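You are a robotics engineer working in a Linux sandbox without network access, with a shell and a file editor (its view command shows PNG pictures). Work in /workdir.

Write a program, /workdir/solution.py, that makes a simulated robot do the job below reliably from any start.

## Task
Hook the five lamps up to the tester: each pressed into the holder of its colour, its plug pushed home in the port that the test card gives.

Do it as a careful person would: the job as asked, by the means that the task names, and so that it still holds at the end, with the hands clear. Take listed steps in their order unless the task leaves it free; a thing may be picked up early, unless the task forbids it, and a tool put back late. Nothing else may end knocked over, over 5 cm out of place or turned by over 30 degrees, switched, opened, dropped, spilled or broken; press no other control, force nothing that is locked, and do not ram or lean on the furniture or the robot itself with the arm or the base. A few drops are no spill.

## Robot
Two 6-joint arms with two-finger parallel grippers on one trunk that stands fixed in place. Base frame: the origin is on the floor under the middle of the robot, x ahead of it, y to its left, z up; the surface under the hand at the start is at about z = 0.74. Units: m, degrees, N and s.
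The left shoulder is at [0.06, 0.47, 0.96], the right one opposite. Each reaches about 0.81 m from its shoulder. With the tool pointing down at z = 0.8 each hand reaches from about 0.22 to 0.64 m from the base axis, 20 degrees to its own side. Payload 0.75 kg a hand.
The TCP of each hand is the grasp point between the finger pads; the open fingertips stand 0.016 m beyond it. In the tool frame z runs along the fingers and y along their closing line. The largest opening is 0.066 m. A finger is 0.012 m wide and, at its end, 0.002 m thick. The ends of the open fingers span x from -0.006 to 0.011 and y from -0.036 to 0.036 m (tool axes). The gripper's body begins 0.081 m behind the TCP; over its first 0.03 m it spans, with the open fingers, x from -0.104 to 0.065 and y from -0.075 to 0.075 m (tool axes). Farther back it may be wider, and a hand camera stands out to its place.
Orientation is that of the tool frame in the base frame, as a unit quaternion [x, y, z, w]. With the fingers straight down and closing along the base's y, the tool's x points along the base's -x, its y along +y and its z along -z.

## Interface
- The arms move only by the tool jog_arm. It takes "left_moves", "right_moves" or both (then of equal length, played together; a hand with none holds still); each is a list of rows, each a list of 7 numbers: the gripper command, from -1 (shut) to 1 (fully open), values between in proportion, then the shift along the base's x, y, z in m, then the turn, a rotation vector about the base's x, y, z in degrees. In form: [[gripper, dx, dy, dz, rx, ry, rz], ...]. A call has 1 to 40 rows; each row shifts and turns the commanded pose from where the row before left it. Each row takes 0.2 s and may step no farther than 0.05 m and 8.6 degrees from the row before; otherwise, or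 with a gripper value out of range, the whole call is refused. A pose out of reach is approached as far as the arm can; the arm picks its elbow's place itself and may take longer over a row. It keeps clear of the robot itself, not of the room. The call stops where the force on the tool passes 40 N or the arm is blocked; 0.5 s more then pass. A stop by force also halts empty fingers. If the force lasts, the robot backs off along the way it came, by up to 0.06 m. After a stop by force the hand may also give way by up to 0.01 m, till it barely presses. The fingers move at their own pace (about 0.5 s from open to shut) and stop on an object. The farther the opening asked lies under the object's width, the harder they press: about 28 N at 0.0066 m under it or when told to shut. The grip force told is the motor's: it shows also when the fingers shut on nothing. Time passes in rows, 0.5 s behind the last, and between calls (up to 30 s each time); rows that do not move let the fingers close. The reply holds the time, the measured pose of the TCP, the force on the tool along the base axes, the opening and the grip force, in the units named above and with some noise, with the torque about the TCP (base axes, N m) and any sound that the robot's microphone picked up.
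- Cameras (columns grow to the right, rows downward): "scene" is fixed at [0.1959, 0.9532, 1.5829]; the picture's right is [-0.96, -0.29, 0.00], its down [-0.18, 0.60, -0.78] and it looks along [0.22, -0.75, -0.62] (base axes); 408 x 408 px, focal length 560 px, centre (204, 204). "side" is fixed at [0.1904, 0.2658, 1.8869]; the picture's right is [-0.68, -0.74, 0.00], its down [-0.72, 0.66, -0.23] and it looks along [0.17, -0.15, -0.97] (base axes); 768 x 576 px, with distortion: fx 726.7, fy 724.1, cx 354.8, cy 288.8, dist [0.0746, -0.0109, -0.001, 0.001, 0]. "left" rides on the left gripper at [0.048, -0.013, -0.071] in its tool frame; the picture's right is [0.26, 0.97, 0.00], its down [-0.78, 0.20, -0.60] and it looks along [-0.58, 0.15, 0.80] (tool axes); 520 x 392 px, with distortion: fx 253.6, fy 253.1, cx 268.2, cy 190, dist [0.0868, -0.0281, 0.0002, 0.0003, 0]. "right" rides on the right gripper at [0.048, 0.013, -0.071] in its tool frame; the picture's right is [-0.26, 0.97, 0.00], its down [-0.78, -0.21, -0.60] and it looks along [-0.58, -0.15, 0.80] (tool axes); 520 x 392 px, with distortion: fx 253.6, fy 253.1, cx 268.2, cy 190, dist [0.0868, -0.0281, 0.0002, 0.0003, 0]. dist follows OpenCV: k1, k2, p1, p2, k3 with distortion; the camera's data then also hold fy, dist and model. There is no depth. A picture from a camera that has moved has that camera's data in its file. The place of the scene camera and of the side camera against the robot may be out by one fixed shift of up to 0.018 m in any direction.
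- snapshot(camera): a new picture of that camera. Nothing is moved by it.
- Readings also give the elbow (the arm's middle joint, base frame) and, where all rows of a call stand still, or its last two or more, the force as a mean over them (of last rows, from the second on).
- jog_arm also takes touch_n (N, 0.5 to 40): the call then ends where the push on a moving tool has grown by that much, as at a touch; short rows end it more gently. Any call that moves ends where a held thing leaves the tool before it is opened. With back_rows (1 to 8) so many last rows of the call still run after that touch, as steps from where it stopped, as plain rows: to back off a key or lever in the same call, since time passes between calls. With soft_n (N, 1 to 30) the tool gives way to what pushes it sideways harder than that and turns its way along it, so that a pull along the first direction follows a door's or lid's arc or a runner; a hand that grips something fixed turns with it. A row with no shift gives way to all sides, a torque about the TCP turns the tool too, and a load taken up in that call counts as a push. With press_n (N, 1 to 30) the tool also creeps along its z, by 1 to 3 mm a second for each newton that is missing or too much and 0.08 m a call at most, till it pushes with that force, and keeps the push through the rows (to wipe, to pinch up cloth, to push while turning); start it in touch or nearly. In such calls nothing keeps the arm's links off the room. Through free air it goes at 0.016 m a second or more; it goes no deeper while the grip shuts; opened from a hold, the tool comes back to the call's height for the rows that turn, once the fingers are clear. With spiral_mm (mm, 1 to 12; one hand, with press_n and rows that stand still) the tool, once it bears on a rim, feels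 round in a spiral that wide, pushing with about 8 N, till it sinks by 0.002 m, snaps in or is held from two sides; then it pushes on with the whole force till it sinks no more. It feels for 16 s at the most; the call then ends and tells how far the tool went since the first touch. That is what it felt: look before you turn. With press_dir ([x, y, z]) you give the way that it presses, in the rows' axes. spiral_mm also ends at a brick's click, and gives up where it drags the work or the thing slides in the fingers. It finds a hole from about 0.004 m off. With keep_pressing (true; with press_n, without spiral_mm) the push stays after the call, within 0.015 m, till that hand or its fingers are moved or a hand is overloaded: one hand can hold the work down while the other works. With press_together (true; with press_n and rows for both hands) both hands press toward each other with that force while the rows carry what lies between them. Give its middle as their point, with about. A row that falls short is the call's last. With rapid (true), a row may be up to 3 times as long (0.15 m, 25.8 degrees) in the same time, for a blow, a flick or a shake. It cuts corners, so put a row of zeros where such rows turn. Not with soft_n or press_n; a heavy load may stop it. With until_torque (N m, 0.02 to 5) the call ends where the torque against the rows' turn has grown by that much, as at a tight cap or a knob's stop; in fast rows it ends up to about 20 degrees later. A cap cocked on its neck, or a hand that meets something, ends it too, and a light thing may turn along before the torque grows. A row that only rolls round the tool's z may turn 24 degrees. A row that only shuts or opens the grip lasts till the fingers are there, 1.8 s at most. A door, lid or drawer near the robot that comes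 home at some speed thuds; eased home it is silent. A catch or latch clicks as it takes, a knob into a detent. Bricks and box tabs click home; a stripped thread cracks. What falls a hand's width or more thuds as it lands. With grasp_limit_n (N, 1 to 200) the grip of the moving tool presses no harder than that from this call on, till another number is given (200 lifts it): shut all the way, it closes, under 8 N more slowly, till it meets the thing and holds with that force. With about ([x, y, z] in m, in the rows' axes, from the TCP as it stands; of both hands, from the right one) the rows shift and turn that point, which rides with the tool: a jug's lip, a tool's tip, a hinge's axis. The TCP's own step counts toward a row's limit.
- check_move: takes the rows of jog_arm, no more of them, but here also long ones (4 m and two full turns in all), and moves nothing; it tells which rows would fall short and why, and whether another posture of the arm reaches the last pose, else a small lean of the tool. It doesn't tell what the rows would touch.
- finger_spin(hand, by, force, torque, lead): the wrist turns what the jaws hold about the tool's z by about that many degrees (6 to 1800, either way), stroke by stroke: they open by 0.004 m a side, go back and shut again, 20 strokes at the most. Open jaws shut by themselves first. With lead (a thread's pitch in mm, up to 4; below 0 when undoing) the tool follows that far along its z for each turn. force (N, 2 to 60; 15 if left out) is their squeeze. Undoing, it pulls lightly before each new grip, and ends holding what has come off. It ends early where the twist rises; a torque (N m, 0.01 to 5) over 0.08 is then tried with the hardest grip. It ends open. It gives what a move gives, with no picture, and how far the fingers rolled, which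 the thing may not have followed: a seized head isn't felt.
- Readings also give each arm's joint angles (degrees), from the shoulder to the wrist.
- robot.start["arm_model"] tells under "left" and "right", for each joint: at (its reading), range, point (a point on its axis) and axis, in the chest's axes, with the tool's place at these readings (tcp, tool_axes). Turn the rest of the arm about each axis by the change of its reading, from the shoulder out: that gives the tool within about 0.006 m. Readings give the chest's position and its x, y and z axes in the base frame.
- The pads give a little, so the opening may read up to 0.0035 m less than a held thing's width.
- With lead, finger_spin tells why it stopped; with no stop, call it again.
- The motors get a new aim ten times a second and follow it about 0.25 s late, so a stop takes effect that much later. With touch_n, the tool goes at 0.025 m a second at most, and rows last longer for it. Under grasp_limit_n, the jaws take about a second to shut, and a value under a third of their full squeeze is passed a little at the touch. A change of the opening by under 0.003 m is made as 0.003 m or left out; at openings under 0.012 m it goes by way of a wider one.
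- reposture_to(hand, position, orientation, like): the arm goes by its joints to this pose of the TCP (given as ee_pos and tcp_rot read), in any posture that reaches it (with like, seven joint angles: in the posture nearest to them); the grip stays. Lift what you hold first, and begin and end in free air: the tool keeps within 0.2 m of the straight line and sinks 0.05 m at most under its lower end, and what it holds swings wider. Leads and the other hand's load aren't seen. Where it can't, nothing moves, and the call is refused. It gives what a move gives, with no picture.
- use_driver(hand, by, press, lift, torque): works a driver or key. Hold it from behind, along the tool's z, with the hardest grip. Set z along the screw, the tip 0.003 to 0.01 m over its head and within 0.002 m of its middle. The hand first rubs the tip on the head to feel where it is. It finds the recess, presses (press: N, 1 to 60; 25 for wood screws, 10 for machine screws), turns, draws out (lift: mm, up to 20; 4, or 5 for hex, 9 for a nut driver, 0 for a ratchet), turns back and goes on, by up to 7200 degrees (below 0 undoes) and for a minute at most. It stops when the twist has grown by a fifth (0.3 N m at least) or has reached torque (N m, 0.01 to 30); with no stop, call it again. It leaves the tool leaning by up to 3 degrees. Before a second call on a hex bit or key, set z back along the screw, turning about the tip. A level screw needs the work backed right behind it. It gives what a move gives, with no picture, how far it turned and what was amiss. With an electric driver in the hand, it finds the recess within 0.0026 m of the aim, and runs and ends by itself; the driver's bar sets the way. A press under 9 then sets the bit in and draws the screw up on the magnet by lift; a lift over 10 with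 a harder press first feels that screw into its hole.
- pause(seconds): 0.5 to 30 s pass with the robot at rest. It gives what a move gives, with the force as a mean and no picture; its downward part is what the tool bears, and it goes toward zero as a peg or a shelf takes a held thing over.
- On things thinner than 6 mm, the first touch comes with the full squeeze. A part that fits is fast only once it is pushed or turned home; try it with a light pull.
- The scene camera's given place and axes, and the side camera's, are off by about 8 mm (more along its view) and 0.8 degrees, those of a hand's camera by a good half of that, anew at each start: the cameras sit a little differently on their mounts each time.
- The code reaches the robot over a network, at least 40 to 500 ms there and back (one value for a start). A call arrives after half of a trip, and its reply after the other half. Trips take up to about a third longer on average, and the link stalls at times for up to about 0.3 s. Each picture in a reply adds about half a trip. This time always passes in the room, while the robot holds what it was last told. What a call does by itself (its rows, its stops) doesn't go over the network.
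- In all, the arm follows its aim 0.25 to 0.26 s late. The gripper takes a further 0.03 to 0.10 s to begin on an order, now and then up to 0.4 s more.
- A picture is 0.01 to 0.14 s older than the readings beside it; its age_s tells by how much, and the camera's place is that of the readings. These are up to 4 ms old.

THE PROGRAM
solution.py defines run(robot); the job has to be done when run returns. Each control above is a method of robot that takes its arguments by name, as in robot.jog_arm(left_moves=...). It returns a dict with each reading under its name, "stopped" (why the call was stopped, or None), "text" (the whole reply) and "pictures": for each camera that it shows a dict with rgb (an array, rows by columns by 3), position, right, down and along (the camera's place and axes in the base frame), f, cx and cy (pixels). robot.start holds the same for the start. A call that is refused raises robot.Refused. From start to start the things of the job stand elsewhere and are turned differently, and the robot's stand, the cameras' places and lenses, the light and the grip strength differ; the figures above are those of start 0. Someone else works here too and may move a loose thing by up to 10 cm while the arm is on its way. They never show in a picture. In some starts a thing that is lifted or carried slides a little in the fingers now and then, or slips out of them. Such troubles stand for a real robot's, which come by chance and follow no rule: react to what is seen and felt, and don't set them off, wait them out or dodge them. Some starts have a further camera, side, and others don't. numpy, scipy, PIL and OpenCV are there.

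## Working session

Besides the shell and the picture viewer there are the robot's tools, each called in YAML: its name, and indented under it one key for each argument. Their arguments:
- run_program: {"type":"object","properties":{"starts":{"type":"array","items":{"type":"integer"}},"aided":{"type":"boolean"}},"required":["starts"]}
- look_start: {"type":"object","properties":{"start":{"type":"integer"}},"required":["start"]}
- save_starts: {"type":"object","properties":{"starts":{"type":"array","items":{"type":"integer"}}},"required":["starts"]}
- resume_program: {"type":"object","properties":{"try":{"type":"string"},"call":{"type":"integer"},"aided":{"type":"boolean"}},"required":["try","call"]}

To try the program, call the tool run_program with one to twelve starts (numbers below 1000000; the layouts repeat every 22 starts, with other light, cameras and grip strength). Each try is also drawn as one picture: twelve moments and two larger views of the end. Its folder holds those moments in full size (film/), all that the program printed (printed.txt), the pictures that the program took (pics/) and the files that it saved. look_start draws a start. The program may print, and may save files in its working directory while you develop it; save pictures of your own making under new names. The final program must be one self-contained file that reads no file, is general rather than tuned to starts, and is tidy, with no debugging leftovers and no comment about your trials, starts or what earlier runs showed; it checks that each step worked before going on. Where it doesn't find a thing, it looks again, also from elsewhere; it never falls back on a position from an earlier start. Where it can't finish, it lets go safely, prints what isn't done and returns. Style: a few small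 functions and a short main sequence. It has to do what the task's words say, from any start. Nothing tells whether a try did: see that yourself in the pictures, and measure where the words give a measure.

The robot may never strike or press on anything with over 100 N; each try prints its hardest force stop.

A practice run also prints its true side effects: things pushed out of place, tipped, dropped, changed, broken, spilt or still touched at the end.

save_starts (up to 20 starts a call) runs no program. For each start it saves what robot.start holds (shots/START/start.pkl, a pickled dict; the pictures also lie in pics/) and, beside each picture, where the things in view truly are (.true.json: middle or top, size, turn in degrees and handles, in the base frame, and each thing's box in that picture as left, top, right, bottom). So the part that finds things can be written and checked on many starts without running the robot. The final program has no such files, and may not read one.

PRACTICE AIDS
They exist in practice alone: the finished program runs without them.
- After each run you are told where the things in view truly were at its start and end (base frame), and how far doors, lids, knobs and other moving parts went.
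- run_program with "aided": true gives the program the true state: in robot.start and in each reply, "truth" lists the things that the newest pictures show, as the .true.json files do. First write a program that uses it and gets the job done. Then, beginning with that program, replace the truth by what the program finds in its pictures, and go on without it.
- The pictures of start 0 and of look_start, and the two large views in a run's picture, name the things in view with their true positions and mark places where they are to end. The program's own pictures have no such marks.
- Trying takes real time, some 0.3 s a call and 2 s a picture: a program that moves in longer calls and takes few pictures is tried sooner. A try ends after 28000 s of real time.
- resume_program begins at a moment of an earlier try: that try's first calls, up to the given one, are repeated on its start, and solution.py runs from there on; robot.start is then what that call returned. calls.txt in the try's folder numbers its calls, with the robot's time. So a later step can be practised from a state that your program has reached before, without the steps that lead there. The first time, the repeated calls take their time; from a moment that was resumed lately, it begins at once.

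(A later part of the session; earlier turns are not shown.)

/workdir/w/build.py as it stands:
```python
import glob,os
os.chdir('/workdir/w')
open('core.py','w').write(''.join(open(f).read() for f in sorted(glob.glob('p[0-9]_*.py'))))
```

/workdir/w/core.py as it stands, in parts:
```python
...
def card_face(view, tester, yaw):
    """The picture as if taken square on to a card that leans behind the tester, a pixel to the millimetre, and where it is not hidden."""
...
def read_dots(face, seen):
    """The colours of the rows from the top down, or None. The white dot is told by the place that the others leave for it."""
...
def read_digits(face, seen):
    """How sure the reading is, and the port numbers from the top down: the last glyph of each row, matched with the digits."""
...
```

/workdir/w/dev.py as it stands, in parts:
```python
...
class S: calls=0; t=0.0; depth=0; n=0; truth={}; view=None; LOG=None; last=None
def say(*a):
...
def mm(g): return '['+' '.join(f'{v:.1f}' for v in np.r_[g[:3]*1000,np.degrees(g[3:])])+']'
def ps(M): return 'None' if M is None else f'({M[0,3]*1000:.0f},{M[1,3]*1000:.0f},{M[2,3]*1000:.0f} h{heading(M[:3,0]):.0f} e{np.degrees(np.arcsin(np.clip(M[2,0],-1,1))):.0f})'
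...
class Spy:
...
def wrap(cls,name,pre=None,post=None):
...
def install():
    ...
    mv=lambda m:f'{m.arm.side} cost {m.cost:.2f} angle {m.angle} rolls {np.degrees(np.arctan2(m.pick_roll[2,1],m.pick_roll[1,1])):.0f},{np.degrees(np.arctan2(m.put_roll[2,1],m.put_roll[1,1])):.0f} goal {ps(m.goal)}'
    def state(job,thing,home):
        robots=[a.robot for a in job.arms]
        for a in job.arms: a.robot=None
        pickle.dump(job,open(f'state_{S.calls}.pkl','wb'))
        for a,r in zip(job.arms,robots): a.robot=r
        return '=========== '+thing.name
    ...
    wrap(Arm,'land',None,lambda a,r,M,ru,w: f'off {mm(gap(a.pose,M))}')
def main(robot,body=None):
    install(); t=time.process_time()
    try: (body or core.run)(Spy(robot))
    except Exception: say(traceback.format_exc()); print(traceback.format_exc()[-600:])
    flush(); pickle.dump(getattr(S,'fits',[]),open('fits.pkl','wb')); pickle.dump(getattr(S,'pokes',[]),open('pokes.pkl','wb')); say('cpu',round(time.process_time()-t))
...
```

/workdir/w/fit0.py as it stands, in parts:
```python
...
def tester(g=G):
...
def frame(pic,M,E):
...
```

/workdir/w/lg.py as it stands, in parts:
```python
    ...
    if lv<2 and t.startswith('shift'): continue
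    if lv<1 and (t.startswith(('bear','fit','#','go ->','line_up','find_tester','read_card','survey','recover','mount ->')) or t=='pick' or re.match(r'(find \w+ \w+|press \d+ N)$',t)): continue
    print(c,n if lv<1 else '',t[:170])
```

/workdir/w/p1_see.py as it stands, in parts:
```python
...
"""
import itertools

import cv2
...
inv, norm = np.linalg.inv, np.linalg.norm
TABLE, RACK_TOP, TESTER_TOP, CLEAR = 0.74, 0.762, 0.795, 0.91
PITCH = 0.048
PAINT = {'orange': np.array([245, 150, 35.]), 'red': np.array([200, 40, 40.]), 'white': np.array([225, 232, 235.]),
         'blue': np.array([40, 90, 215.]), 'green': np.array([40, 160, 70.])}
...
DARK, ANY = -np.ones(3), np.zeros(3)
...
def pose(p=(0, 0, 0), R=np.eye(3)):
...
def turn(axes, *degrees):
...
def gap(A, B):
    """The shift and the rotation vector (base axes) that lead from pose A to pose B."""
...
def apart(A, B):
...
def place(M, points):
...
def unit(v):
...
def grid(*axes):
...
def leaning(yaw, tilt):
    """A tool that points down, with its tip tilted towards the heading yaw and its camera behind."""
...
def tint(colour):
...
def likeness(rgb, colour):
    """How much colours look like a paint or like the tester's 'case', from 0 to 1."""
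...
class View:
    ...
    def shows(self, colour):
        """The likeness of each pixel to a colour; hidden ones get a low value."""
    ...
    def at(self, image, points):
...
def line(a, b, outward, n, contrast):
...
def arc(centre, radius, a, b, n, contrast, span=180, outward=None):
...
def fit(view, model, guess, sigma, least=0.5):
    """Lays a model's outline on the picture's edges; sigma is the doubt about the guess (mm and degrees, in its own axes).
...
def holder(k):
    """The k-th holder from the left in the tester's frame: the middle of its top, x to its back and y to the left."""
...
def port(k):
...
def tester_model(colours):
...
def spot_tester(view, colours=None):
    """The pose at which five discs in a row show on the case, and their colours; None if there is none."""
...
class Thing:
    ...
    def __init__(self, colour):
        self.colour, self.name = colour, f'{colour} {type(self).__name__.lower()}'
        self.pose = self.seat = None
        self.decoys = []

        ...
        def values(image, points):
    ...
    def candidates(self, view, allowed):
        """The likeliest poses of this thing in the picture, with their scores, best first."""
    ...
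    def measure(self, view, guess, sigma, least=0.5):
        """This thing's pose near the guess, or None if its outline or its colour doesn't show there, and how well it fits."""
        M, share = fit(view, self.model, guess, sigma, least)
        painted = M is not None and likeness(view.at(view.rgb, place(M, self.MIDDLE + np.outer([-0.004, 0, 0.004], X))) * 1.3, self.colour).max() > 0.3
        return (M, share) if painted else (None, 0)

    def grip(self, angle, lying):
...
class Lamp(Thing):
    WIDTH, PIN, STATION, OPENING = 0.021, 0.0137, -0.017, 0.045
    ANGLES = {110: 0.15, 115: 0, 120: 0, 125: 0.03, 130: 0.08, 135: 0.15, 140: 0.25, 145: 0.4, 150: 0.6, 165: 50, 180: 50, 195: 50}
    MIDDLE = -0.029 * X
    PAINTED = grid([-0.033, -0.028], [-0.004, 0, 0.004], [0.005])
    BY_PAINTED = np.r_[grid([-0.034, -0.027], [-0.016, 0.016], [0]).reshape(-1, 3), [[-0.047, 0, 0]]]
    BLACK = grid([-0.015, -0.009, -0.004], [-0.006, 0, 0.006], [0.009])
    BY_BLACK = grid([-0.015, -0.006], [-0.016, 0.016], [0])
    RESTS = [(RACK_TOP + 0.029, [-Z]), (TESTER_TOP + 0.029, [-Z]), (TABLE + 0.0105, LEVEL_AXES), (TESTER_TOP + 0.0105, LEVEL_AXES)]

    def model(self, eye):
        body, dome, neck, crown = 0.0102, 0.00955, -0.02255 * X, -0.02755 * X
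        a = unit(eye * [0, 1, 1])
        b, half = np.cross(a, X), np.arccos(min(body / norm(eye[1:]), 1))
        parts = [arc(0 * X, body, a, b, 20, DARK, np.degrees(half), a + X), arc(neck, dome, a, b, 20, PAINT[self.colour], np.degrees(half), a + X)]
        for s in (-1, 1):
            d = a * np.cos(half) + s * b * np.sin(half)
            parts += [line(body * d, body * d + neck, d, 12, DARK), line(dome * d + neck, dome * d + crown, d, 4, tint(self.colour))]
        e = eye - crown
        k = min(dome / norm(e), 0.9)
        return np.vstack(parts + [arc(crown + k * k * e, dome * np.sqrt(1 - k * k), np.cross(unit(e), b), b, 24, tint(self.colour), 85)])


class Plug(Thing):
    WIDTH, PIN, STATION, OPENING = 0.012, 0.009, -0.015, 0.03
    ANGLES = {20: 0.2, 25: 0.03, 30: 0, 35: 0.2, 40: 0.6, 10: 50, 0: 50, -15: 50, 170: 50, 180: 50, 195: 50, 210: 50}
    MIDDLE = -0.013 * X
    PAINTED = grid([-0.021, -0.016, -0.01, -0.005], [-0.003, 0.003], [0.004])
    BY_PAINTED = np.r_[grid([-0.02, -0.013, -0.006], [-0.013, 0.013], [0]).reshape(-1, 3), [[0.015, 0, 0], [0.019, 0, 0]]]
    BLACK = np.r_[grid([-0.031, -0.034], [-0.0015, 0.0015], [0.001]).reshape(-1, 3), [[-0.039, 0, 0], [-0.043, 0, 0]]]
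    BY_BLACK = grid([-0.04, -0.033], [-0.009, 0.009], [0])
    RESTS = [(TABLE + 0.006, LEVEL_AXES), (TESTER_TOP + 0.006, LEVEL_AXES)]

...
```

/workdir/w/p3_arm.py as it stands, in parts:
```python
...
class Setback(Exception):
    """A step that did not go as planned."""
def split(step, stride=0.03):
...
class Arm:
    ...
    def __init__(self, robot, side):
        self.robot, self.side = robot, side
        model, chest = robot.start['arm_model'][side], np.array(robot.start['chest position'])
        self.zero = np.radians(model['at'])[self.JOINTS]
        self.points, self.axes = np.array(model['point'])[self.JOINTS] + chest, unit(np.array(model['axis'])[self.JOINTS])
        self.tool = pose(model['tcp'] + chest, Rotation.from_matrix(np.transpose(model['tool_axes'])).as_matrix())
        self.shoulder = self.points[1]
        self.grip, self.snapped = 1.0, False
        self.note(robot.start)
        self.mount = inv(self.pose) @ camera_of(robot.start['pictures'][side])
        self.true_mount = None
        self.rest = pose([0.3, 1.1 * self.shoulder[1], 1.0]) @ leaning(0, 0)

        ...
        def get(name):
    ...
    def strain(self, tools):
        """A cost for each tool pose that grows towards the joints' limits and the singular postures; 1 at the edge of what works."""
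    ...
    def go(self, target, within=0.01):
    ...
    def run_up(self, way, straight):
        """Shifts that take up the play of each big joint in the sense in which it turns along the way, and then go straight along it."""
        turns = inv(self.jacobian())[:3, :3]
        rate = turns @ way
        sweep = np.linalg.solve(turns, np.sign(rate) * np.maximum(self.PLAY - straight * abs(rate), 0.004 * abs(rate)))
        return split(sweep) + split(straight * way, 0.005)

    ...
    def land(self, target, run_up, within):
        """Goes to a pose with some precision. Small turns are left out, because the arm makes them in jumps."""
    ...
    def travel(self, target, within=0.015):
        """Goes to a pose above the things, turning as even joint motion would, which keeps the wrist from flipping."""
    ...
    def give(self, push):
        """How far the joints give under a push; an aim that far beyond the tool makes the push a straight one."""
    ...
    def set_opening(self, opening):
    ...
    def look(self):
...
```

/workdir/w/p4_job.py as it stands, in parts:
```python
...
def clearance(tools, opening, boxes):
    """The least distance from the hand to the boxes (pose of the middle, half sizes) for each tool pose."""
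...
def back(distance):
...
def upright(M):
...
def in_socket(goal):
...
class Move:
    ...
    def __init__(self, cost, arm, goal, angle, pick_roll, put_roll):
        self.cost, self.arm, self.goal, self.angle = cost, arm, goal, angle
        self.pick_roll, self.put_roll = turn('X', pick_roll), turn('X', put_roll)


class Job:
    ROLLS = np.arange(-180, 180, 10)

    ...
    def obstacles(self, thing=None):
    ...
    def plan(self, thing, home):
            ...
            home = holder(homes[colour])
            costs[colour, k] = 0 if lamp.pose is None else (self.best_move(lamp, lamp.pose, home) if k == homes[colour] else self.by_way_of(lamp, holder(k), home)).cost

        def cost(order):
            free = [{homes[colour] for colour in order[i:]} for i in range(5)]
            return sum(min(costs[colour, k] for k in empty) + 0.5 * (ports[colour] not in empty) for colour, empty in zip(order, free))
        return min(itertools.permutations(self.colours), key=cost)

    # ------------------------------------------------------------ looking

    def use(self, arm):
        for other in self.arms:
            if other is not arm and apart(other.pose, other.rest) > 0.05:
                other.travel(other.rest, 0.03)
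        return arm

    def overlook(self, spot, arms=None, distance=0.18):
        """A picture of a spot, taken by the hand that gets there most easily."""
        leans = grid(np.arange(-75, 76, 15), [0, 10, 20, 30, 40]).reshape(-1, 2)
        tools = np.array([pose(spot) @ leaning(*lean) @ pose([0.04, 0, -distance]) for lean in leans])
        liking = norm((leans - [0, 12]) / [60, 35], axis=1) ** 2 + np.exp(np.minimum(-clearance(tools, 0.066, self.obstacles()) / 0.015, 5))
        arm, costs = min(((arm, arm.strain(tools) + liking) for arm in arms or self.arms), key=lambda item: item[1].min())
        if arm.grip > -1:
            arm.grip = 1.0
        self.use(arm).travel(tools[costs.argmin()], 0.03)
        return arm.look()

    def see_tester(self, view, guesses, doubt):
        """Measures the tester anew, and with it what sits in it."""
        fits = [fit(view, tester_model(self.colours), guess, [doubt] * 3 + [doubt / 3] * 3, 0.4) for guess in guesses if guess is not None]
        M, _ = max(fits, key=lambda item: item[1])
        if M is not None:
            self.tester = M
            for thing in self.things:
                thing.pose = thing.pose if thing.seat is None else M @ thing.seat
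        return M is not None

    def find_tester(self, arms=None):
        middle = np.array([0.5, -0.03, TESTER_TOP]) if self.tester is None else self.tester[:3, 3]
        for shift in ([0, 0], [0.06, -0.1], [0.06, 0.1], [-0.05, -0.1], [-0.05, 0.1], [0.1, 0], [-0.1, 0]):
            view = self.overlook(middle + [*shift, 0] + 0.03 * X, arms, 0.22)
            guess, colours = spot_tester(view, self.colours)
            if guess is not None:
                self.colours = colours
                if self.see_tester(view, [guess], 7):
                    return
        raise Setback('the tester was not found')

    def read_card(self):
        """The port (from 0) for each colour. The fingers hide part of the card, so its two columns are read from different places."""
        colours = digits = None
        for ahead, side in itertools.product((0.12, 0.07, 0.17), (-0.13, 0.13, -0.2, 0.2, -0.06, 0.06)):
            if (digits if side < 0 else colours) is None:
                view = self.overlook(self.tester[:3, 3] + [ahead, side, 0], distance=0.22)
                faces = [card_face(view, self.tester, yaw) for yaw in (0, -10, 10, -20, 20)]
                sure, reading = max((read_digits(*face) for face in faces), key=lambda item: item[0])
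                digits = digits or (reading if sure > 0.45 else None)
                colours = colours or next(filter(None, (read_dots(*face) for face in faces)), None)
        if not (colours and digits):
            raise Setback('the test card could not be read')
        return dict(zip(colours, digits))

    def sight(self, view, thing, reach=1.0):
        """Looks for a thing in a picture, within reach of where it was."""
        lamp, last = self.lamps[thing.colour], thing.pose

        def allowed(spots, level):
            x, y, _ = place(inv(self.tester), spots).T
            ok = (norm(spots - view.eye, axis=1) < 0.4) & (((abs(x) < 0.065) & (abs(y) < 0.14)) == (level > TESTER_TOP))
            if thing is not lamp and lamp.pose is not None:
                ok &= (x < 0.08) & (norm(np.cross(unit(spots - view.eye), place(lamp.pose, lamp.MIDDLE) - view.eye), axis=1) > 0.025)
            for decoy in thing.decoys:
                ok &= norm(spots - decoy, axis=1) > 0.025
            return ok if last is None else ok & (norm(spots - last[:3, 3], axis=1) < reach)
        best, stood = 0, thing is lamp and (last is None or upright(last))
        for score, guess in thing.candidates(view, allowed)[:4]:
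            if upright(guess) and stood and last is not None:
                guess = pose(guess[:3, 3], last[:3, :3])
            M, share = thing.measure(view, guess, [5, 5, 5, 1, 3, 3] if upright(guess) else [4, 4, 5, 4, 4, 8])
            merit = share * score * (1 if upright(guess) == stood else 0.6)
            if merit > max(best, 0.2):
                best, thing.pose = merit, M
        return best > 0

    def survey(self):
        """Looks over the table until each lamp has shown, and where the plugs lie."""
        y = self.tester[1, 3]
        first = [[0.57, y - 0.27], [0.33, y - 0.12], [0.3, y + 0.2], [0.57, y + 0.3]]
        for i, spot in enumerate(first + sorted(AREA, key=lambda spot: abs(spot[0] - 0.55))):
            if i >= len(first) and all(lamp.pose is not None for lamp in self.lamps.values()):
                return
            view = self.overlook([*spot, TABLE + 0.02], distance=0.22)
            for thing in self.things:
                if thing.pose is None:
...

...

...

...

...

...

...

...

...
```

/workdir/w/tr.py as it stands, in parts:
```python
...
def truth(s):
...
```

```bash
cd /workdir && grep -h "fit orange" runs/026*/log.txt runs/021*/log.txt | awk '{print $5,$6}' | tr '\n' ' ' | sed 's/lamp/l/g;s/plug/p/g' | cut -c1-900; python3 - <<'E'
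s=open('/workdir/w/p4_job.py').read()
a=s.index("    # ------------------------------------------------------------ looking")
s=s[:a]+'''    # ------------------------------------------------------------ looking

    def use(self, arm):
        for other in self.arms:
            if other is not arm and apart(other.pose, other.rest) > 0.05:
                other.travel(other.rest, 0.03)
        return arm

    def overlook(self, spot, arms=None, distance=0.18):
        """A picture of a spot, taken by the hand that gets there most easily."""
        leans = grid(np.arange(-75, 76, 15), [0, 10, 20, 30, 40]).reshape(-1, 2)
        tools = np.array([pose(spot) @ leaning(*lean) @ pose([0.04, 0, -distance]) for lean in leans])
        liking = norm((leans - [0, 12]) / [60, 35], axis=1) ** 2 + np.exp(np.minimum(-clearance(tools, 0.066, self.obstacles()) / 0.015, 5))
        arm, costs = min(((arm, arm.strain(tools) + liking) for arm in arms or self.arms), key=lambda item: item[1].min())
        if arm.held is None:
            arm.grip = 1.0
        self.use(arm).travel(tools[costs.argmin()], 0.03)
        return arm.look()

    def see_tester(self, view, doubt):
        """Measures the tester anew, and with it what sits in it; tells whether it shows."""
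        model, sigma = tester_model(self.colours), [doubt] * 3 + [doubt / 3] * 3
        M, share = fit(view, model, self.tester, sigma, 0.4)
        guess = spot_tester(view, self.colours)[0] if share < 0.65 else None
        if guess is not None:
            M, _ = max((M, share), fit(view, model, guess, [7, 7, 7, 2, 2, 2], 0.4), key=lambda item: item[1])
        if M is not None:
            self.tester = M
            for thing in self.things:
                thing.pose = thing.pose if thing.seat is None else M @ thing.seat
        return M is not None

    def find_tester(self, arms=None):
        middle = np.array([0.5, -0.03, TESTER_TOP]) if self.tester is None else self.tester[:3, 3]
        for shift in ([0, 0], [0.06, -0.1], [0.06, 0.1], [-0.05, -0.1], [-0.05, 0.1], [0.1, 0], [-0.1, 0]):
            view = self.overlook(middle + [*shift, 0] + 0.03 * X, arms, 0.22)
            guess, colours = spot_tester(view, self.colours)
            if guess is not None:
                self.tester, self.colours = guess, colours
                if self.see_tester(view, 7):
                    return view
        raise Setback('the tester was not found')

    def read_card(self):
        """The port (from 0) for each colour. The fingers hide part of the card, so its two columns are read from different places."""
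        colours = digits = None
        for ahead, side in itertools.product((0.12, 0.07, 0.17), (-0.13, 0.13, -0.2, 0.2, -0.06, 0.06)):
            if (digits if side < 0 else colours) is None:
                view = self.overlook(self.tester[:3, 3] + [ahead, side, 0], distance=0.22)
                faces = [card_face(view, self.tester, yaw) for yaw in (0, -10, 10, -20, 20)]
                sure, reading = max((read_digits(*face) for face in faces), key=lambda item: item[0])
                digits = digits or (reading if sure > 0.45 else None)
                colours = colours or next(filter(None, (read_dots(*face) for face in faces)), None)
        if not (colours and digits):
            raise Setback('the test card could not be read')
        return dict(zip(colours, digits))

    def see_seated(self, view, thing):
        """How far short of home the thing sits in its socket; None if it doesn't show there."""
        M, _ = thing.measure(view, self.tester @ thing.seat, [4, 1.5, 1.5, 3, 3, 3])
        if M is not None:
            thing.pose = M
            return -(inv(self.tester @ thing.seat) @ M)[0, 3]

    def sight(self, view, thing, reach=1.0):
        """Looks for a thing in a picture: in its socket, if it has one, or else within reach of where it was."""
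        if thing.seat is not None and self.see_seated(view, thing) is not None:
            return True
        lamp, last = self.lamps[thing.colour], thing.pose

        def allowed(spots, level):
            x, y, _ = place(inv(self.tester), spots).T
            ok = (norm(spots - view.eye, axis=1) < 0.4) & (((abs(x) < 0.065) & (abs(y) < 0.14)) == (level > TESTER_TOP))
            if thing is not lamp and lamp.pose is not None:
                ok &= (x < 0.08) & (norm(spots - lamp.pose[:3, 3], axis=1) < LEAD + 0.05)
                ok &= norm(np.cross(unit(spots - view.eye), place(lamp.pose, lamp.MIDDLE) - view.eye), axis=1) > 0.025
            for decoy in thing.decoys:
                ok &= norm(spots - decoy, axis=1) > 0.025
            return ok if last is None else ok & (norm(spots - last[:3, 3], axis=1) < reach)
        best, stood = 0, thing is lamp and (last is None or upright(last))
        for score, guess in thing.candidates(view, allowed)[:4]:
            if upright(guess) and stood and last is not None:
                guess = pose(guess[:3, 3], last[:3, :3])
            M, share = thing.measure(view, guess, [5, 5, 5, 1, 3, 3] if upright(guess) else [4, 4, 5, 4, 4, 8])
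            merit = share * score * (1 if upright(guess) == stood else 0.6)
            if merit > max(best, 0.2):
                best, thing.pose, thing.seat = merit, M, None
        return best > 0

    def see_held(self, view, thing, arm):
        """Measures how the thing sits in the fingers, where it may have slid or tipped."""
        pivot, fits = pose(thing.STATION * X), []
        for angle in (0, -14, 14, -28, 28):
            fits.append(thing.measure(view, arm.pose @ arm.held @ pivot @ turn('Y', angle) @ inv(pivot), [3, 0.4, 2, 1, 5, 1]))
            if fits[-1][1] > 0.75:
                break
        M, _ = max(fits, key=lambda item: item[1])
        if M is None:
            raise Setback(f'the {thing.name} does not show in the fingers')
        arm.held = inv(arm.pose) @ M

    def survey(self):
        """Looks over the table until each lamp has shown, and where the plugs lie."""
        y = self.tester[1, 3]
        first = [[0.57, y - 0.27], [0.3, y - 0.15], [0.3, y + 0.2], [0.57, y + 0.3]]
        for i, spot in enumerate(first + sorted(AREA, key=lambda spot: abs(spot[0] - 0.55))):
            if i >= len(first) and all(lamp.pose is not None for lamp in self.lamps.values()):
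                return
            view = self.overlook([*spot, TABLE + 0.02], distance=0.22)
            for thing in self.things:
                if thing.pose is None:
                    self.sight(view, thing)

    def find(self, thing):
        """Looks for a thing where it should be, then farther and farther away."""
        lamp = self.lamps[thing.colour]
        expected = self.tester[:2, 3] - [0.2, 0] if thing.pose is None else thing.pose[:2, 3]
        if thing is not lamp and lamp.pose is not None:
            way = expected - lamp.pose[:2, 3]
            expected = lamp.pose[:2, 3] + unit(way) * min(norm(way), LEAD - 0.06)
        for spot in [expected] + sorted(AREA, key=lambda spot: norm(spot - expected))[:14]:
            view = self.overlook([*spot, TABLE + 0.02])
            self.see_tester(view, 9)
            if self.sight(view, thing):
                return
        raise Setback(f'the {thing.name} was not found')

    # ------------------------------------------------------------ handling

    def approach(self, thing, home):
        """Brings a hand to where it can take the thing, and plans anew on what it sees from there."""
        move = self.plan(thing, home)
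        for _ in range(4):
            if move.cost > 12:
                raise Setback(f'no hand can get at the {thing.name}')
            arm = self.use(move.arm)
            arm.grip = thing.OPENING / 0.033 - 1
            arm.travel(thing.pose @ move.grip(thing) @ back(0.09))
            view = arm.look()
            self.see_tester(view, 7)
            if not self.sight(view, thing, 0.15):
                raise Setback(f'the {thing.name} is not where it was')
            for lamp in self.lamps.values():
                if lamp is not thing and lamp.seat is None and lamp.pose is not None and apart(lamp.pose, thing.pose) < 0.15:
                    self.sight(view, lamp, 0.15)
            move = self.plan(thing, home)
            step = gap(arm.pose, thing.pose @ move.grip(thing) @ back(0.09))
            if move.arm is arm and norm(step[:3]) < 0.045 and norm(step[3:]) < 0.5:
                return move
        raise Setback(f'the {thing.name} could not be made out')

    def pick(self, thing, move):
        arm, grip = move.arm, move.grip(thing)
        run_up = arm.run_up((thing.pose @ grip)[:3, 2], 0.014)
        arm.land(thing.pose @ grip @ back(0.033), run_up, 0.006)
        M, _ = thing.measure(arm.look(), thing.pose, [4, 4, 4, 1, 2, 2] if upright(thing.pose) else [4, 4, 4, 2, 2, 5])
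        if M is None:
            raise Setback(f'the {thing.name} does not show from near by')
        thing.pose = M
        if arm.land(M @ grip, run_up, 0.0018) > 0.005:
            raise Setback(f'the fingers did not get round the {thing.name}')
        arm.set_opening(0)
        if abs(arm.opening + 0.001 - thing.WIDTH) > 0.003:
            arm.set_opening(thing.OPENING)
            raise Setback(f'the {thing.name} was not gripped')
        grip = inv(move.pick_roll) @ grip
        grip[[0, 2], 3] = (inv(M @ move.pick_roll) @ arm.pose)[[0, 2], 3]
        arm.held = inv(grip)

    def lift(self, thing, move):
        """Draws the thing out of its socket or off the table. A lamp whose plug lies too near the robot then tows it clear."""
        arm, plug = move.arm, self.plugs[thing.colour]
        arm.jog(split(-0.045 * thing.pose[:3, 0] if upright(thing.pose) or thing.seat is not None else 0.045 * Z, 0.008))
        thing.seat = None
        if thing is not plug and plug.pose is not None and plug.pose[0, 3] < 0.245:
            arm.travel(pose([0.53, plug.pose[1, 3], 1.0], (self.tester @ move.goal @ move.put_roll @ inv(arm.held))[:3, :3]), 0.03)
            plug.pose[0, 3] = 0.28

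    def aim(self, thing, move, distance):
        """The tool's pose that has the pin this far before its socket."""
        return self.tester @ move.goal @ move.put_roll @ pose(-(thing.PIN + distance) * X) @ inv(move.arm.held)

    def carry(self, thing, move):
        """Carries the thing to the tester, by way of a place from which the hand can see all of it."""
        arm = move.arm
        for _ in range(3):
            arm.travel(pose(place(self.tester, [-0.015, move.goal[1, 3], 0]), self.aim(thing, move, 0)[:3, :3]) @ back(0.12))
            view, before = arm.look(), self.tester
            if not self.see_tester(view, 8):
                self.find_tester([arm])
            elif apart(before, self.tester) < 0.035:
                self.see_held(view, thing, arm)
                return arm.go(pose(0.035 * Z) @ self.aim(thing, move, 0.02), 0.02)
        raise Setback('the tester could not be made out')

    def line_up(self, thing, move, beside):
        """Brings the pin just before its socket, or as far beside that as asked, by looking at both."""
        arm = move.arm
        run_up = arm.run_up((self.tester @ move.goal)[:3, 0], 0.006)
        for _ in range(3):
            before = self.aim(thing, move, 0.008)
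            if arm.strain(before[None])[0] > 3:
                raise Setback(f'the {thing.name} sits askew in the fingers')
            arm.land(before, run_up, 0.003)
            view = arm.look()
            if not self.see_tester(view, 3):
                raise Setback('the tester does not show from near by')
            self.see_held(view, thing, arm)
            step = gap(arm.pose, self.aim(thing, move, 0.008))
            if norm(step[:3]) < 0.004 and norm(step[3:]) < np.radians(3):
                break
        for _ in range(4):
            miss = np.r_[-0.002, beside] - self.tip(thing, move)
            if norm(miss * [0.5, 1, 1]) > 0.001:
                arm.step((self.tester @ move.goal)[:3, :3] @ miss * (1 if norm(miss) > 0.0015 else 0.7), run_up)

    def tip(self, thing, move):
        """Where the pin's tip is, in the socket's frame."""
        return place(inv(self.tester @ move.goal) @ move.arm.pose @ move.arm.held, thing.PIN * X)

    def push(self, thing, move, home):
        """Moves the pin in gently; tells whether it went in. At its home it is then pushed harder step by step, and has to snap in
        before the hand has gone so far that the tester must be sliding."""
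        arm, way, load = move.arm, (self.tester @ move.goal)[:3, 0], 4.5
        arm.snapped = False
        arm.jog(split(0.008 * way, 0.003) + split(arm.give(load * way), 0.006))
        entered, depth = self.tip(thing, move)[0] > 0.0042, 0.006
        with contextlib.suppress(Setback):
            while entered and home and not arm.snapped and load < 30 and depth < thing.PIN + 0.008:
                arm.jog(split(arm.give((load + 2.5) * way) - arm.give(load * way) + np.r_[max(self.tip(thing, move)[0] - depth, 0) * way, 0, 0, 0], 0.006))
                load += 2.5
            arm.jog(split(-arm.give(load * way), 0.006))
        return arm.snapped or entered and not home

    def let_go(self, arm):
        arm.held = None
        arm.set_opening(arm.opening + 0.018)
        arm.jog(split(gap(arm.pose, arm.pose @ back(0.06)), 0.015))

    def set_down(self, arm, M):
        """Lowers what the hand holds to a pose on the table, and lets go."""
        arm.travel(pose(0.025 * Z) @ M @ inv(arm.held))
        arm.land(pose(0.004 * Z) @ M @ inv(arm.held), arm.run_up(-Z, 0.006), 0.003)
        self.let_go(arm)

    def put(self, thing, move):
        """Puts the thing down on the table or into a socket, as the move's goal is."""
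        arm = move.arm
        if not in_socket(move.goal):
            thing.pose = self.tester @ move.goal
            return self.set_down(arm, thing.pose @ move.put_roll)
        self.carry(thing, move)
        for beside in 0.001 * (thing.BEST_AIM + np.array([[0, 0], [0, 0], [-1.2, -0.5], [1.2, -0.5], [0, -1.5], [0, 1.2]])):
            self.line_up(thing, move, beside)
            if self.push(thing, move, move.goal is thing.home):
                thing.seat = move.goal @ move.put_roll @ (inv(move.pick_roll) if upright(move.goal) else np.eye(4))
                thing.pose, thing.done = self.tester @ thing.seat, move.goal is thing.home
                return self.let_go(arm)
            arm.jog(split(-(0.025 + max(self.tip(thing, move)[0], 0)) * (self.tester @ move.goal)[:3, 0], 0.008))
        raise Setback(f'the {thing.name} did not go into its socket')

    def recover(self, thing):
        """After a setback, what is still held is set down in front of the tester."""
        for arm in self.arms:
            if arm.held is not None:
                with contextlib.suppress(Setback):
                    if arm.opening > 0.006:
                        M = arm.pose @ arm.held
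                        arm.jog(split(-0.025 * M[:3, 0], 0.008))
                        x, y, _ = place(self.tester, [-0.15, np.sign(arm.shoulder[1]) * 0.05, 0])
                        self.set_down(arm, pose([x, y, TABLE + 0.012], M[:3, :3]))
                thing.pose, thing.seat, arm.held = pose([*arm.pose[:2, 3], TABLE]), None, None
            with contextlib.suppress(Setback):
                arm.set_opening(max(0.033 * (arm.grip + 1), 0.03))

    def mount(self, thing):
        """Takes a thing home, in as many moves and attempts as that needs."""
        lost = isinstance(thing, Plug) or thing.pose is None
        for _ in range(7):
            if thing.done:
                break
            try:
                if lost:
                    self.find(thing)
                move = self.approach(thing, thing.home)
                self.pick(thing, move)
                self.lift(thing, move)
                self.put(thing, move)
                lost = False
            except Setback as setback:
                print(f'{setback}; trying again')
                self.recover(thing)
                lost = True

    def check(self):
        """Takes back the mark 'done' from each thing that doesn't show at home, from any of several places."""
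        doubted = [thing for thing in self.things if thing.done]
        for spot in ([-0.07, 0.06, 0], [-0.07, -0.06, 0], [-0.11, 0, 0], [-0.02, 0.12, 0], [-0.02, -0.12, 0]):
            if doubted:
                view = self.overlook(place(self.tester, spot), distance=0.15)
                if not self.see_tester(view, 9):
                    view = self.find_tester()
                doubted = [thing for thing in doubted if not abs(self.see_seated(view, thing) or 1) < 0.004]
        for thing in doubted:
            thing.done = False


AREA = list(grid([0.25, 0.37, 0.49, 0.61], np.arange(-0.45, 0.46, 0.15)).reshape(-1, 2))


def run(robot):
    job = Job(robot)
    try:
        job.find_tester()
        ports = job.read_card()
        for k, colour in enumerate(job.colours):
            job.lamps[colour].home, job.plugs[colour].home = holder(k), port(ports[colour])
        job.survey()
        order = job.order(ports)
        for _ in range(2):
            for colour in order:
                job.mount(job.lamps[colour])
                job.mount(job.plugs[colour])
            job.check()
            if all(thing.done for thing in job.things):
                break
    except Setback as setback:
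        print(setback)
    with contextlib.suppress(Setback):
        job.use(None)
    missing = [thing.name for thing in job.things if not thing.done]
    print('Not done: ' + ', '.join(missing) if missing else 'All five lamps are hooked up.')
'''
s=s.replace('''        self.pick_roll, self.put_roll = turn('X', pick_roll), turn('X', put_roll)
''','''        self.pick_roll, self.put_roll = turn('X', pick_roll), turn('X', put_roll)

    def grip(self, thing):
        return self.pick_roll @ thing.grip(self.angle, not upright(thing.pose))
''')
s=s.replace('''        entered, depth = self.tip(thing, move)[0] > 0.0042, 0.006
        with contextlib.suppress(Setback):
            while entered and home and not arm.snapped and load < 30 and depth < thing.PIN + 0.008:
                arm.jog(split(arm.give((load + 2.5) * way) - arm.give(load * way) + np.r_[max(self.tip(thing, move)[0] - depth, 0) * way, 0, 0, 0], 0.006))
                load += 2.5
''','''        entered, aimed = self.tip(thing, move)[0] > 0.0042, 0.006
        with contextlib.suppress(Setback):
            while entered and home and not arm.snapped and load < 30 and self.tip(thing, move)[0] < thing.PIN + 0.008:
                gone = max(self.tip(thing, move)[0] - aimed, 0)
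                arm.jog(split(arm.give((load + 2.5) * way) - arm.give(load * way) + np.r_[gone * way, 0, 0, 0], 0.006))
                load, aimed = load + 2.5, aimed + gone
''')
open('/workdir/w/p4_job.py','w').write(s)

s=open('/workdir/w/p1_see.py').read()
s=s.replace("import itertools\n","import contextlib\nimport itertools\n").replace("PITCH = 0.048\n","PITCH, LEAD = 0.048, 0.35\n")
s=s.replace("        self.pose = self.seat = None\n        self.decoys = []","        self.pose = self.seat = self.home = None\n        self.done, self.decoys = False, []")
s=s.replace("WIDTH, PIN, STATION, OPENING = 0.021, 0.0137, -0.017, 0.045","WIDTH, PIN, STATION, OPENING, BEST_AIM = 0.021, 0.0137, -0.017, 0.045, [0, -0.7]")
s=s.replace("WIDTH, PIN, STATION, OPENING = 0.012, 0.009, -0.015, 0.03","WIDTH, PIN, STATION, OPENING, BEST_AIM = 0.012, 0.009, -0.015, 0.03, [0.5, 0.5]")
s=s.replace('''        painted = M is not None and likeness(view.at(view.rgb, place(M, self.MIDDLE + np.outer([-0.004, 0, 0.004], X))) * 1.3, self.colour).max() > 0.3
        return (M, share) if painted else (None, 0)
''','''        if M is not None:
            skin = self.MIDDLE + 0.4 * self.WIDTH * unit(place(inv(M), view.eye) * [0, 1, 1]) + np.outer([-0.006, -0.002, 0.002], X)
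            if likeness(view.at(view.rgb, place(M, skin)) * 1.3, self.colour).max() > 0.3:
                return M, share
        return None, 0
''')
s=s.replace('''        e = eye - crown
        k = min(dome / norm(e), 0.9)
        return np.vstack(parts + [arc(crown + k * k * e, dome * np.sqrt(1 - k * k), np.cross(unit(e), b), b, 24, tint(self.colour), 85)])
''','''        if eye[0] > 0.02:
            parts += [line(0.002 * X + 0.003 * d, 0.012 * X + 0.003 * d, d, 8, ANY) for d in (b, -b)]
            parts[0] = arc(0 * X, body, -a, b, 20, DARK, 180 - np.degrees(half))
        e = eye - crown
        k = min(dome / norm(e), 0.9)
        return np.vstack(parts + [arc(crown + k * k * e, dome * np.sqrt(1 - k * k), np.cross(unit(e), b), b, 24, tint(self.colour), 85)])
''')
open('/workdir/w/p1_see.py','w').write(s)

s=open('/workdir/w/p3_arm.py').read()
s=s.replace("self.grip, self.snapped = 1.0, False","self.grip, self.held, self.snapped = 1.0, None, False")
s=s.replace("return split(sweep) + split(straight * way, 0.005)","return [share * sweep for share in (0.5, 0.3, 0.2)] + split(straight * way, 0.005)")
open('/workdir/w/p3_arm.py','w').write(s)

s=open('/workdir/w/dev.py').read()
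a=s.index("    def state(job"); b=s.index("def main(")
s=s[:a]+'''    def state(job,thing):
        if thing.done: return '(done) '+thing.name
        robots=[a.robot for a in job.arms]
        for a in job.arms: a.robot=None
        pickle.dump(job,open(f'state_{S.calls}.pkl','wb'))
        for a,r in zip(job.arms,robots): a.robot=r
        S.name=thing.name; return '=========== '+thing.name
    def tr(thing):
        t=S.truth.get(thing.colour+(' plate lamp' if isinstance(thing,Lamp) else ' lamp plug')); T=S.truth.get('lamp tester')
        if not t: return ''
        s=f" true {t['centre']} tilt {t.get('tilt')}"
        if T: s+=f" rel {(place(inv(pose(T['centre'])@turn('Z',(T['yaw']+180)%180-90)),t['centre'])*1000).round()}"
        return s
    wrap(Job,'mount',state)
    wrap(Job,'find_tester',lambda j,*a:'',lambda j,r,*a:ps(j.tester)+str(j.colours))
    wrap(Job,'read_card',lambda j:'',lambda j,r:str({k:int(v) for k,v in r.items()}))
    wrap(Job,'survey',lambda j:'',lambda j,r:' '.join(t.name[0]+t.name[-4]+ps(t.pose) for t in j.things))
    wrap(Job,'order',None,lambda j,r,*a:str(r))
    wrap(Job,'find',lambda j,t:t.name,lambda j,r,t:ps(t.pose)+tr(t))
    wrap(Job,'plan',None,lambda j,r,*a:mv(r))
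    wrap(Job,'approach',None,lambda j,r,*a:mv(r))
    def pk(j,r,t,m): S.held=m.arm.held; return f'opening {m.arm.opening} off {mm(gap(t.grip(m.angle,not upright(t.pose)),inv(m.arm.held)))}'
    wrap(Job,'pick',None,pk)
    wrap(Job,'see_held',None,lambda j,r,v,t,a:mm(gap(np.eye(4),inv(S.held)@a.held)))
    wrap(Job,'see_seated',None,lambda j,r,v,t:f'{t.name} {r and round(r*1000,1)} {tr(t)}')
    wrap(Job,'check',lambda j:'',lambda j,r:str([t.name for t in j.things if not t.done]))
    wrap(Job,'recover',lambda j,*a:''); wrap(Job,'set_down',lambda j,*a:'')
    wrap(Arm,'land',None,lambda a,r,M,ru,w: f'off {mm(gap(a.pose,M))}')
    k0,j0=Job.push,Arm.jog
    def push(job,t,m,home):
        tr=[job.tip(t,m)*1000]; a=m.arm; q=np.degrees(a.joints).round(); slip=gap(np.eye(4),inv(S.held)@a.held)
        def jog(a,*x): j0(a,*x); tr.append(job.tip(t,m)*1000)
        Arm.jog=jog
        try: r=k0(job,t,m,home)
        finally: Arm.jog=j0
        S.pokes=getattr(S,'pokes',[]); S.pokes.append((S.calls,t.name,a.side,np.array(tr),r,a.snapped,q))
        f=lambda t:'({:.1f} {:.1f} {:.1f})'.format(*t)
        say('push','SNAP' if a.snapped else 'in' if r else 'FAIL',f'{4.5+2.5*(len(tr)-3)}N',f(tr[0]),f(tr[1]),' '.join(f'{t[0]:.0f}' for t in tr[2:-2]),f(tr[-2]) if len(tr)>3 else '',f'q{q[1]:.0f},{q[2]:.0f} slip {slip[0]*1000:.0f},{np.degrees(slip[4]):.0f}')
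        return r
    Job.push=push
'''+s[b:]
open('/workdir/w/dev.py','w').write(s)
s=open('/workdir/w/lg.py').read()
s=s.replace("('bear','fit','#','go ->','line_up','find_tester','read_card','survey','recover','mount ->')","('fit','#','land','plan','see_held','see_seated','pick','find_tester','read_card','survey','recover','mount (done','> heard: snap','order')")
open('/workdir/w/lg.py','w').write(s)
E
cat > solution.py <<'E'
import sys; sys.path.insert(0,'/workdir/w')
import dev
def run(robot): dev.main(robot)
E
python3 w/build.py && cd w && python3 -c "import dev; dev.install()" && rmdir looks
```

```text
l 0.37 p 0.90 l 0.89 l 0.35 l 0.92 l 0.35 l 0.85 l 0.83 l 0.83 l 0.84 l 0.19 l 0.82 l 0.26 l 0.61 l 0.83 l 0.80 l 0.83 l 0.68 l 0.50 l 0.47 l 0.19 l 0.20 l 0.21 l 0.70 l 0.41 l 0.36 l 0.70 l 0.26 l 0.41 l 0.26 l 0.59 l 0.27 l 0.43 l 0.21 l 0.34 l 0.47 l 0.36 l 0.66 l 0.29 l 0.45 l 0.25 l 0.64 l 0.24 l 0.25 l 0.45 l 0.35 l 0.48 l 0.36 l 0.68 l 0.25 l 0.38 l 0.24 l 0.21 l 0.64 l 0.24 l 0.40 l 0.68 l 0.39 l 0.40 l 0.68 l 0.35 l 0.25 l 0.46 l 0.27 l 0.28 l 0.63 l 0.28 l 0.42 l 0.34 l 0.25 l 0.38 l 0.34 l 0.65 l 0.32 l 0.50 l 0.23 l 0.62 l 0.21 l 0.50 p 0.86 p 0.85 l 0.29 l 0.24 p 0.83 p 0.81 p 0.78 p 0.78 p 0.82 l 0.36 p 0.84 l 0.51 l 0.49 l 0.86 l 0.90 l 0.25 l 0.92 l 0.58 l 0.49 l 0.49 l 0.50 l 0.58 l 0.58 l 0.55 l 0.62 l 0.67 l 0.92 p 0.92 p 0.38 p 0.45 p 0.89 p 0.86 p 0.84 p 0.78 p 0.74 p 0.81 l 0.36 p 0.85 l 0.50 l 0.49 l 0.84 l 0.86 l 0.27 l 0.88 l 0.62 l 0.50 l 0.49 l 0.59 l 0.53 l 0.
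```

run_program:
  starts: [3,5,10]
  aided: true

```text
start 3: the program ran to its end; ended at 4556 s after 2142 calls; force stops 38, the hardest at 47 N; side effects: none; picture: runs/027_start3/film.png
truly, at the start (base frame, m): orange lamp lead middle [0.401, 0.196, 0.747]; orange plate lamp middle [0.527, 0.258, 0.774], turned -85.0 degrees; orange lamp plug middle [0.374, 0.044, 0.746], turned -87.0 degrees; red lamp lead middle [0.394, -0.197, 0.747]; red plate lamp middle [0.542, -0.242, 0.774], turned -98.0 degrees; red lamp plug middle [0.339, -0.068, 0.746], turned -105.0 degrees; white lamp lead middle [0.353, 0.346, 0.747]; white plate lamp middle [0.518, 0.367, 0.774], turned -85.0 degrees; white lamp plug middle [0.246, 0.254, 0.746], turned 67.0 degrees; blue lamp lead middle [0.371, -0.267, 0.747]; blue plate lamp middle [0.535, -0.297, 0.774], turned -98.0 degrees; blue lamp plug middle [0.27, -0.169, 0.746], turned 115.0 degrees; green lamp lead middle [0.372, 0.275, 0.747]; green plate lamp middle [0.522, 0.313, 0.774], turned -85.0 degrees; green lamp plug middle [0.31, 0.149, 0.746], turned -78.0 degrees; lamp tester middle [0.521, -0.002, 0.768], turned -107.0 degrees
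truly, at the end (base frame, m): orange lamp lead middle [0.543, 0.103, 0.763]; orange plate lamp middle [0.652, 0.11, 0.807], turned -100.0 degrees; orange lamp plug middle [0.581, 0.016, 0.766], turned 88.0 degrees; red lamp lead middle [0.591, 0.083, 0.783]; red plate lamp middle [0.65, 0.062, 0.807], turned 175.0 degrees; red lamp plug middle [0.583, 0.113, 0.766], turned 87.0 degrees; white lamp lead middle [0.496, 0.016, 0.762]; white plate lamp middle [0.649, 0.014, 0.807], turned -89.0 degrees; white lamp plug middle [0.47, -0.019, 0.746], turned 139.0 degrees; blue lamp lead middle [0.575, 0.026, 0.783]; blue plate lamp middle [0.648, -0.034, 0.807], turned -80.0 degrees; blue lamp plug middle [0.565, 0.028, 0.759], turned -165.0 degrees; green lamp lead middle [0.55, -0.008, 0.769]; green plate lamp middle [0.646, -0.082, 0.807], turned -120.0 degrees; green lamp plug middle [0.579, -0.032, 0.766], turned -64.0 degrees; fixings packet middle [0.335, 0.47, 0.75], turned -4.0 degrees
ite lamp could not be made out; trying again
the white lamp could not be made out; trying again
the fingers did not get round the white plug; trying again
the fingers did not get round the white plug; trying again
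the fingers did not get round the white plug; trying again
the fingers did not get round the white plug; trying again
the fingers did not get round the white plug; trying again
the fingers did not get round the white plug; trying again
the fingers did not get round the white plug; trying again
the green plug did not go into its socket; trying again
the green plug did not go into its socket; trying again
the blue plug did not go into its socket; trying again
the blue plug did not go into its socket; trying again
the blue plug did not go into its socket; trying again
the right arm was stopped; trying again
the blue plug did not go into its socket; trying again
the right arm was stopped; trying again
the blue plug did not go into its socket; trying again
the red lamp sits askew in the fingers; trying again
the red lamp did not go into its socket; trying again
the red lamp sits askew in the fingers; trying again
the red lamp is not where it was; trying again
the red lamp is not where it was; trying again
the red plug is not where it was; trying again
the red plug is not where it was; trying again
the red plug is not where it was; trying again
the red plug is not where it was; trying again
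the red plug is not where it was; trying again
the red plug is not where it was; trying again
the white plug is not where it was; trying again
the white plug does not show in the fingers; trying again
the white plug does not show in the fingers; trying again
the white plug does not show in the fingers; trying again
the fingers did not get round the white plug; trying again
the white plug does not show in the fingers; trying again
the blue plug did not go into its socket; trying again
the blue plug did not go into its socket; trying again
the blue plug is not where it was; trying again
the blue plug is not where it was; trying again
the blue plug does not show from near by; trying again
the blue plug is not where it was; trying again
the blue plug is not where it was; trying again
the tester does not show from near by; trying again
the red lamp is not where it was; trying again
the red lamp does not show from near by; trying again
the red lamp does not show from near by; trying again
the tester does not show from near by; trying again
Not done: white plug, blue plug

start 5: the program ran to its end; ended at 5718 s after 2076 calls; force stops 8, the hardest at 59 N; side effects: none; picture: runs/027_start5/film.png
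truly, at the start (base frame, m): orange lamp lead middle [0.348, 0.126, 0.747]; orange plate lamp middle [0.479, 0.174, 0.774], turned -91.0 degrees; orange lamp plug middle [0.305, -0.023, 0.746], turned -93.0 degrees; red lamp lead middle [0.318, -0.203, 0.747]; red plate lamp middle [0.472, -0.214, 0.774], turned -85.0 degrees; red lamp plug middle [0.235, -0.089, 0.746], turned -92.0 degrees; white lamp lead middle [0.316, 0.28, 0.747]; white plate lamp middle [0.482, 0.284, 0.774], turned -91.0 degrees; white lamp plug middle [0.2, 0.2, 0.746], turned 61.0 degrees; blue lamp lead middle [0.311, -0.276, 0.747]; blue plate lamp middle [0.477, -0.269, 0.774], turned -85.0 degrees; blue lamp plug middle [0.19, -0.203, 0.746], turned 128.0 degrees; green lamp lead middle [0.327, 0.208, 0.747]; green plate lamp middle [0.481, 0.229, 0.774], turned -91.0 degrees; green lamp plug middle [0.252, 0.089, 0.746], turned -84.0 degrees; lamp tester middle [0.427, -0.018, 0.768], turned -96.0 degrees
truly, at the end (base frame, m): orange lamp lead middle [0.411, 0.129, 0.776]; orange plate lamp middle [0.502, 0.109, 0.807], turned -21.0 degrees; orange lamp plug middle [0.394, 0.059, 0.764], turned 43.0 degrees; red lamp lead middle [0.376, 0.104, 0.762]; red lamp plug middle [0.442, 0.142, 0.766], turned -122.0 degrees; white lamp lead middle [0.36, -0.035, 0.765]; white plate lamp middle [0.455, 0.025, 0.807], turned -10.0 degrees; white lamp plug middle [0.316, -0.06, 0.746], turned -37.0 degrees; blue lamp lead middle [0.343, 0.065, 0.769]; blue plate lamp middle [0.301, -0.012, 0.751], turned 91.0 degrees; blue lamp plug middle [0.418, 0.101, 0.766], turned 130.0 degrees; green lamp lead middle [0.461, 0.05, 0.813]; green plate lamp middle [0.408, -0.059, 0.807], turned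 -146.0 degrees; green lamp plug middle [0.471, 0.102, 0.801], turned -61.0 degrees; fixings packet middle [0.285, 0.47, 0.75], turned -4.0 degrees; gold bolt pot middle [0.375, -0.595, 0.769], turned 21.0 degrees
was; trying again
the blue plug was not gripped; trying again
the right arm was stopped; trying again
no hand can get at the blue plug; trying again
no hand can get at the blue plug; trying again
no hand can get at the blue plug; trying again
no hand can get at the blue plug; trying again
no hand can get at the blue plug; trying again
the red lamp was not gripped; trying again
the red lamp was not gripped; trying again
the red lamp could not be made out; trying again
the orange lamp does not show from near by; trying again
the orange lamp does not show from near by; trying again
the orange lamp does not show in the fingers; trying again
the orange lamp is not where it was; trying again
the fingers did not get round the orange lamp; trying again
the fingers did not get round the orange lamp; trying again
the orange lamp is not where it was; trying again
the orange plug was not found; trying again
the orange plug was not found; trying again
the orange plug was not found; trying again
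the orange plug was not found; trying again
the orange plug was not found; trying again
the orange plug was not found; trying again
the orange plug was not found; trying again
the white plug does not show in the fingers; trying again
the white plug does not show in the fingers; trying again
the white plug does not show in the fingers; trying again
the white plug does not show in the fingers; trying again
the white plug is not where it was; trying again
the white plug does not show in the fingers; trying again
the white plug does not show in the fingers; trying again
the green plug did not go into its socket; trying again
the green plug is not where it was; trying again
the green plug is not where it was; trying again
the green plug is not where it was; trying again
the green plug is not where it was; trying again
the green plug is not where it was; trying again
the green plug is not where it was; trying again
the blue lamp is not where it was; trying again
the blue lamp does not show in the fingers; trying again
the blue lamp is not where it was; trying again
the blue lamp is not where it was; trying again
the blue lamp is not where it was; trying again
the blue lamp is not where it was; trying again
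the blue lamp is not where it was; trying again
the left arm was stopped; trying again
the orange plug was not gripped; trying again
the orange plug was not gripped; trying again
the orange plug is not where it was; trying again
Not done: red lamp, blue lamp, white plug, green plug

start 10: the program ran to its end; ended at 4410 s after 1972 calls; force stops 7, the hardest at 52 N; side effects: none; picture: runs/027_start10/film.png
truly, at the start (base frame, m): orange lamp lead middle [0.411, -0.034, 0.747]; orange plate lamp middle [0.543, 0.016, 0.774], turned -91.0 degrees; orange lamp plug middle [0.369, -0.182, 0.746], turned -92.0 degrees; red lamp lead middle [0.468, -0.357, 0.747]; red plate lamp middle [0.623, -0.36, 0.774], turned -82.0 degrees; red lamp plug middle [0.38, -0.248, 0.746], turned -89.0 degrees; white lamp lead middle [0.378, 0.121, 0.747]; white plate lamp middle [0.545, 0.126, 0.774], turned -91.0 degrees; white lamp plug middle [0.263, 0.04, 0.746], turned 61.0 degrees; blue lamp lead middle [0.466, -0.43, 0.747]; blue plate lamp middle [0.631, -0.414, 0.774], turned -82.0 degrees; blue lamp plug middle [0.341, -0.364, 0.746], turned 131.0 degrees; green lamp lead middle [0.39, 0.048, 0.747]; green plate lamp middle [0.544, 0.071, 0.774], turned -91.0 degrees; green lamp plug middle [0.316, -0.071, 0.746], turned -83.0 degrees; lamp rack middle [0.544, 0.071, 0.751], turned -91.0 degrees
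truly, at the end (base frame, m): orange lamp lead middle [0.518, -0.104, 0.769]; orange plate lamp middle [0.641, -0.134, 0.807], turned -105.0 degrees; orange lamp plug middle [0.53, -0.137, 0.753], turned -168.0 degrees; red lamp lead middle [0.457, -0.149, 0.767]; red plate lamp middle [0.611, -0.172, 0.807], turned -110.0 degrees; red lamp plug middle [0.392, -0.175, 0.753], turned -49.0 degrees; white lamp lead middle [0.492, -0.2, 0.779]; white plate lamp middle [0.581, -0.209, 0.807], turned -60.0 degrees; white lamp plug middle [0.484, -0.169, 0.751], turned 151.0 degrees; blue lamp lead middle [0.49, -0.129, 0.761]; blue plate lamp middle [0.551, -0.247, 0.807], turned -137.0 degrees; blue lamp plug middle [0.512, -0.133, 0.746], turned -26.0 degrees; green lamp lead middle [0.456, -0.206, 0.764]; green plate lamp middle [0.521, -0.284, 0.807], turned -139.0 degrees; green lamp plug middle [0.497, -0.203, 0.766], turned -129.0 degrees; brown kit mailer right front ear middle [0.273, 0.485, 0.741], turned to -0.0 degrees (shut 90.0, open 0.0)
truly, parts that move: brown kit mailer right front ear turns from 90 (shut) to 0 (open) degrees: -0 at the start, -0 to -0 on the way, -0 at the end
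s; trying again
the right arm was stopped; trying again
the right arm was stopped; trying again
the tester does not show from near by; trying again
the tester does not show from near by; trying again
the blue plug does not show in the fingers; trying again
the right arm was stopped; trying again
the blue plug did not go into its socket; trying again
the blue plug did not go into its socket; trying again
the blue plug did not go into its socket; trying again
the tester does not show from near by; trying again
the fingers did not get round the red plug; trying again
the tester does not show from near by; trying again
the tester does not show from near by; trying again
the fingers did not get round the red plug; trying again
the tester does not show from near by; trying again
the tester does not show from near by; trying again
the orange plug does not show in the fingers; trying again
the orange plug is not where it was; trying again
the orange plug is not where it was; trying again
the orange plug is not where it was; trying again
the orange plug is not where it was; trying again
the orange plug is not where it was; trying again
the orange plug is not where it was; trying again
the white plug does not show in the fingers; trying again
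the white plug does not show in the fingers; trying again
the tester does not show from near by; trying again
the white plug was not gripped; trying again
the white plug is not where it was; trying again
the white plug does not show from near by; trying again
the white plug is not where it was; trying again
the blue plug did not go into its socket; trying again
the blue plug does not show in the fingers; trying again
the fingers did not get round the blue plug; trying again
the right arm was stopped; trying again
the right arm was stopped; trying again
the right arm was stopped; trying again
the right arm was stopped; trying again
the tester does not show from near by; trying again
the tester does not show from near by; trying again
the red plug is not where it was; trying again
the red plug is not where it was; trying again
the red plug is not where it was; trying again
the orange plug was not found; trying again
the orange plug was not found; trying again
the orange plug was not found; trying again
the orange plug was not found; trying again
the orange plug was not found; trying again
the orange plug was not found; trying again
the orange plug was not found; trying again
Not done: orange plug, red plug, white plug, blue plug
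```

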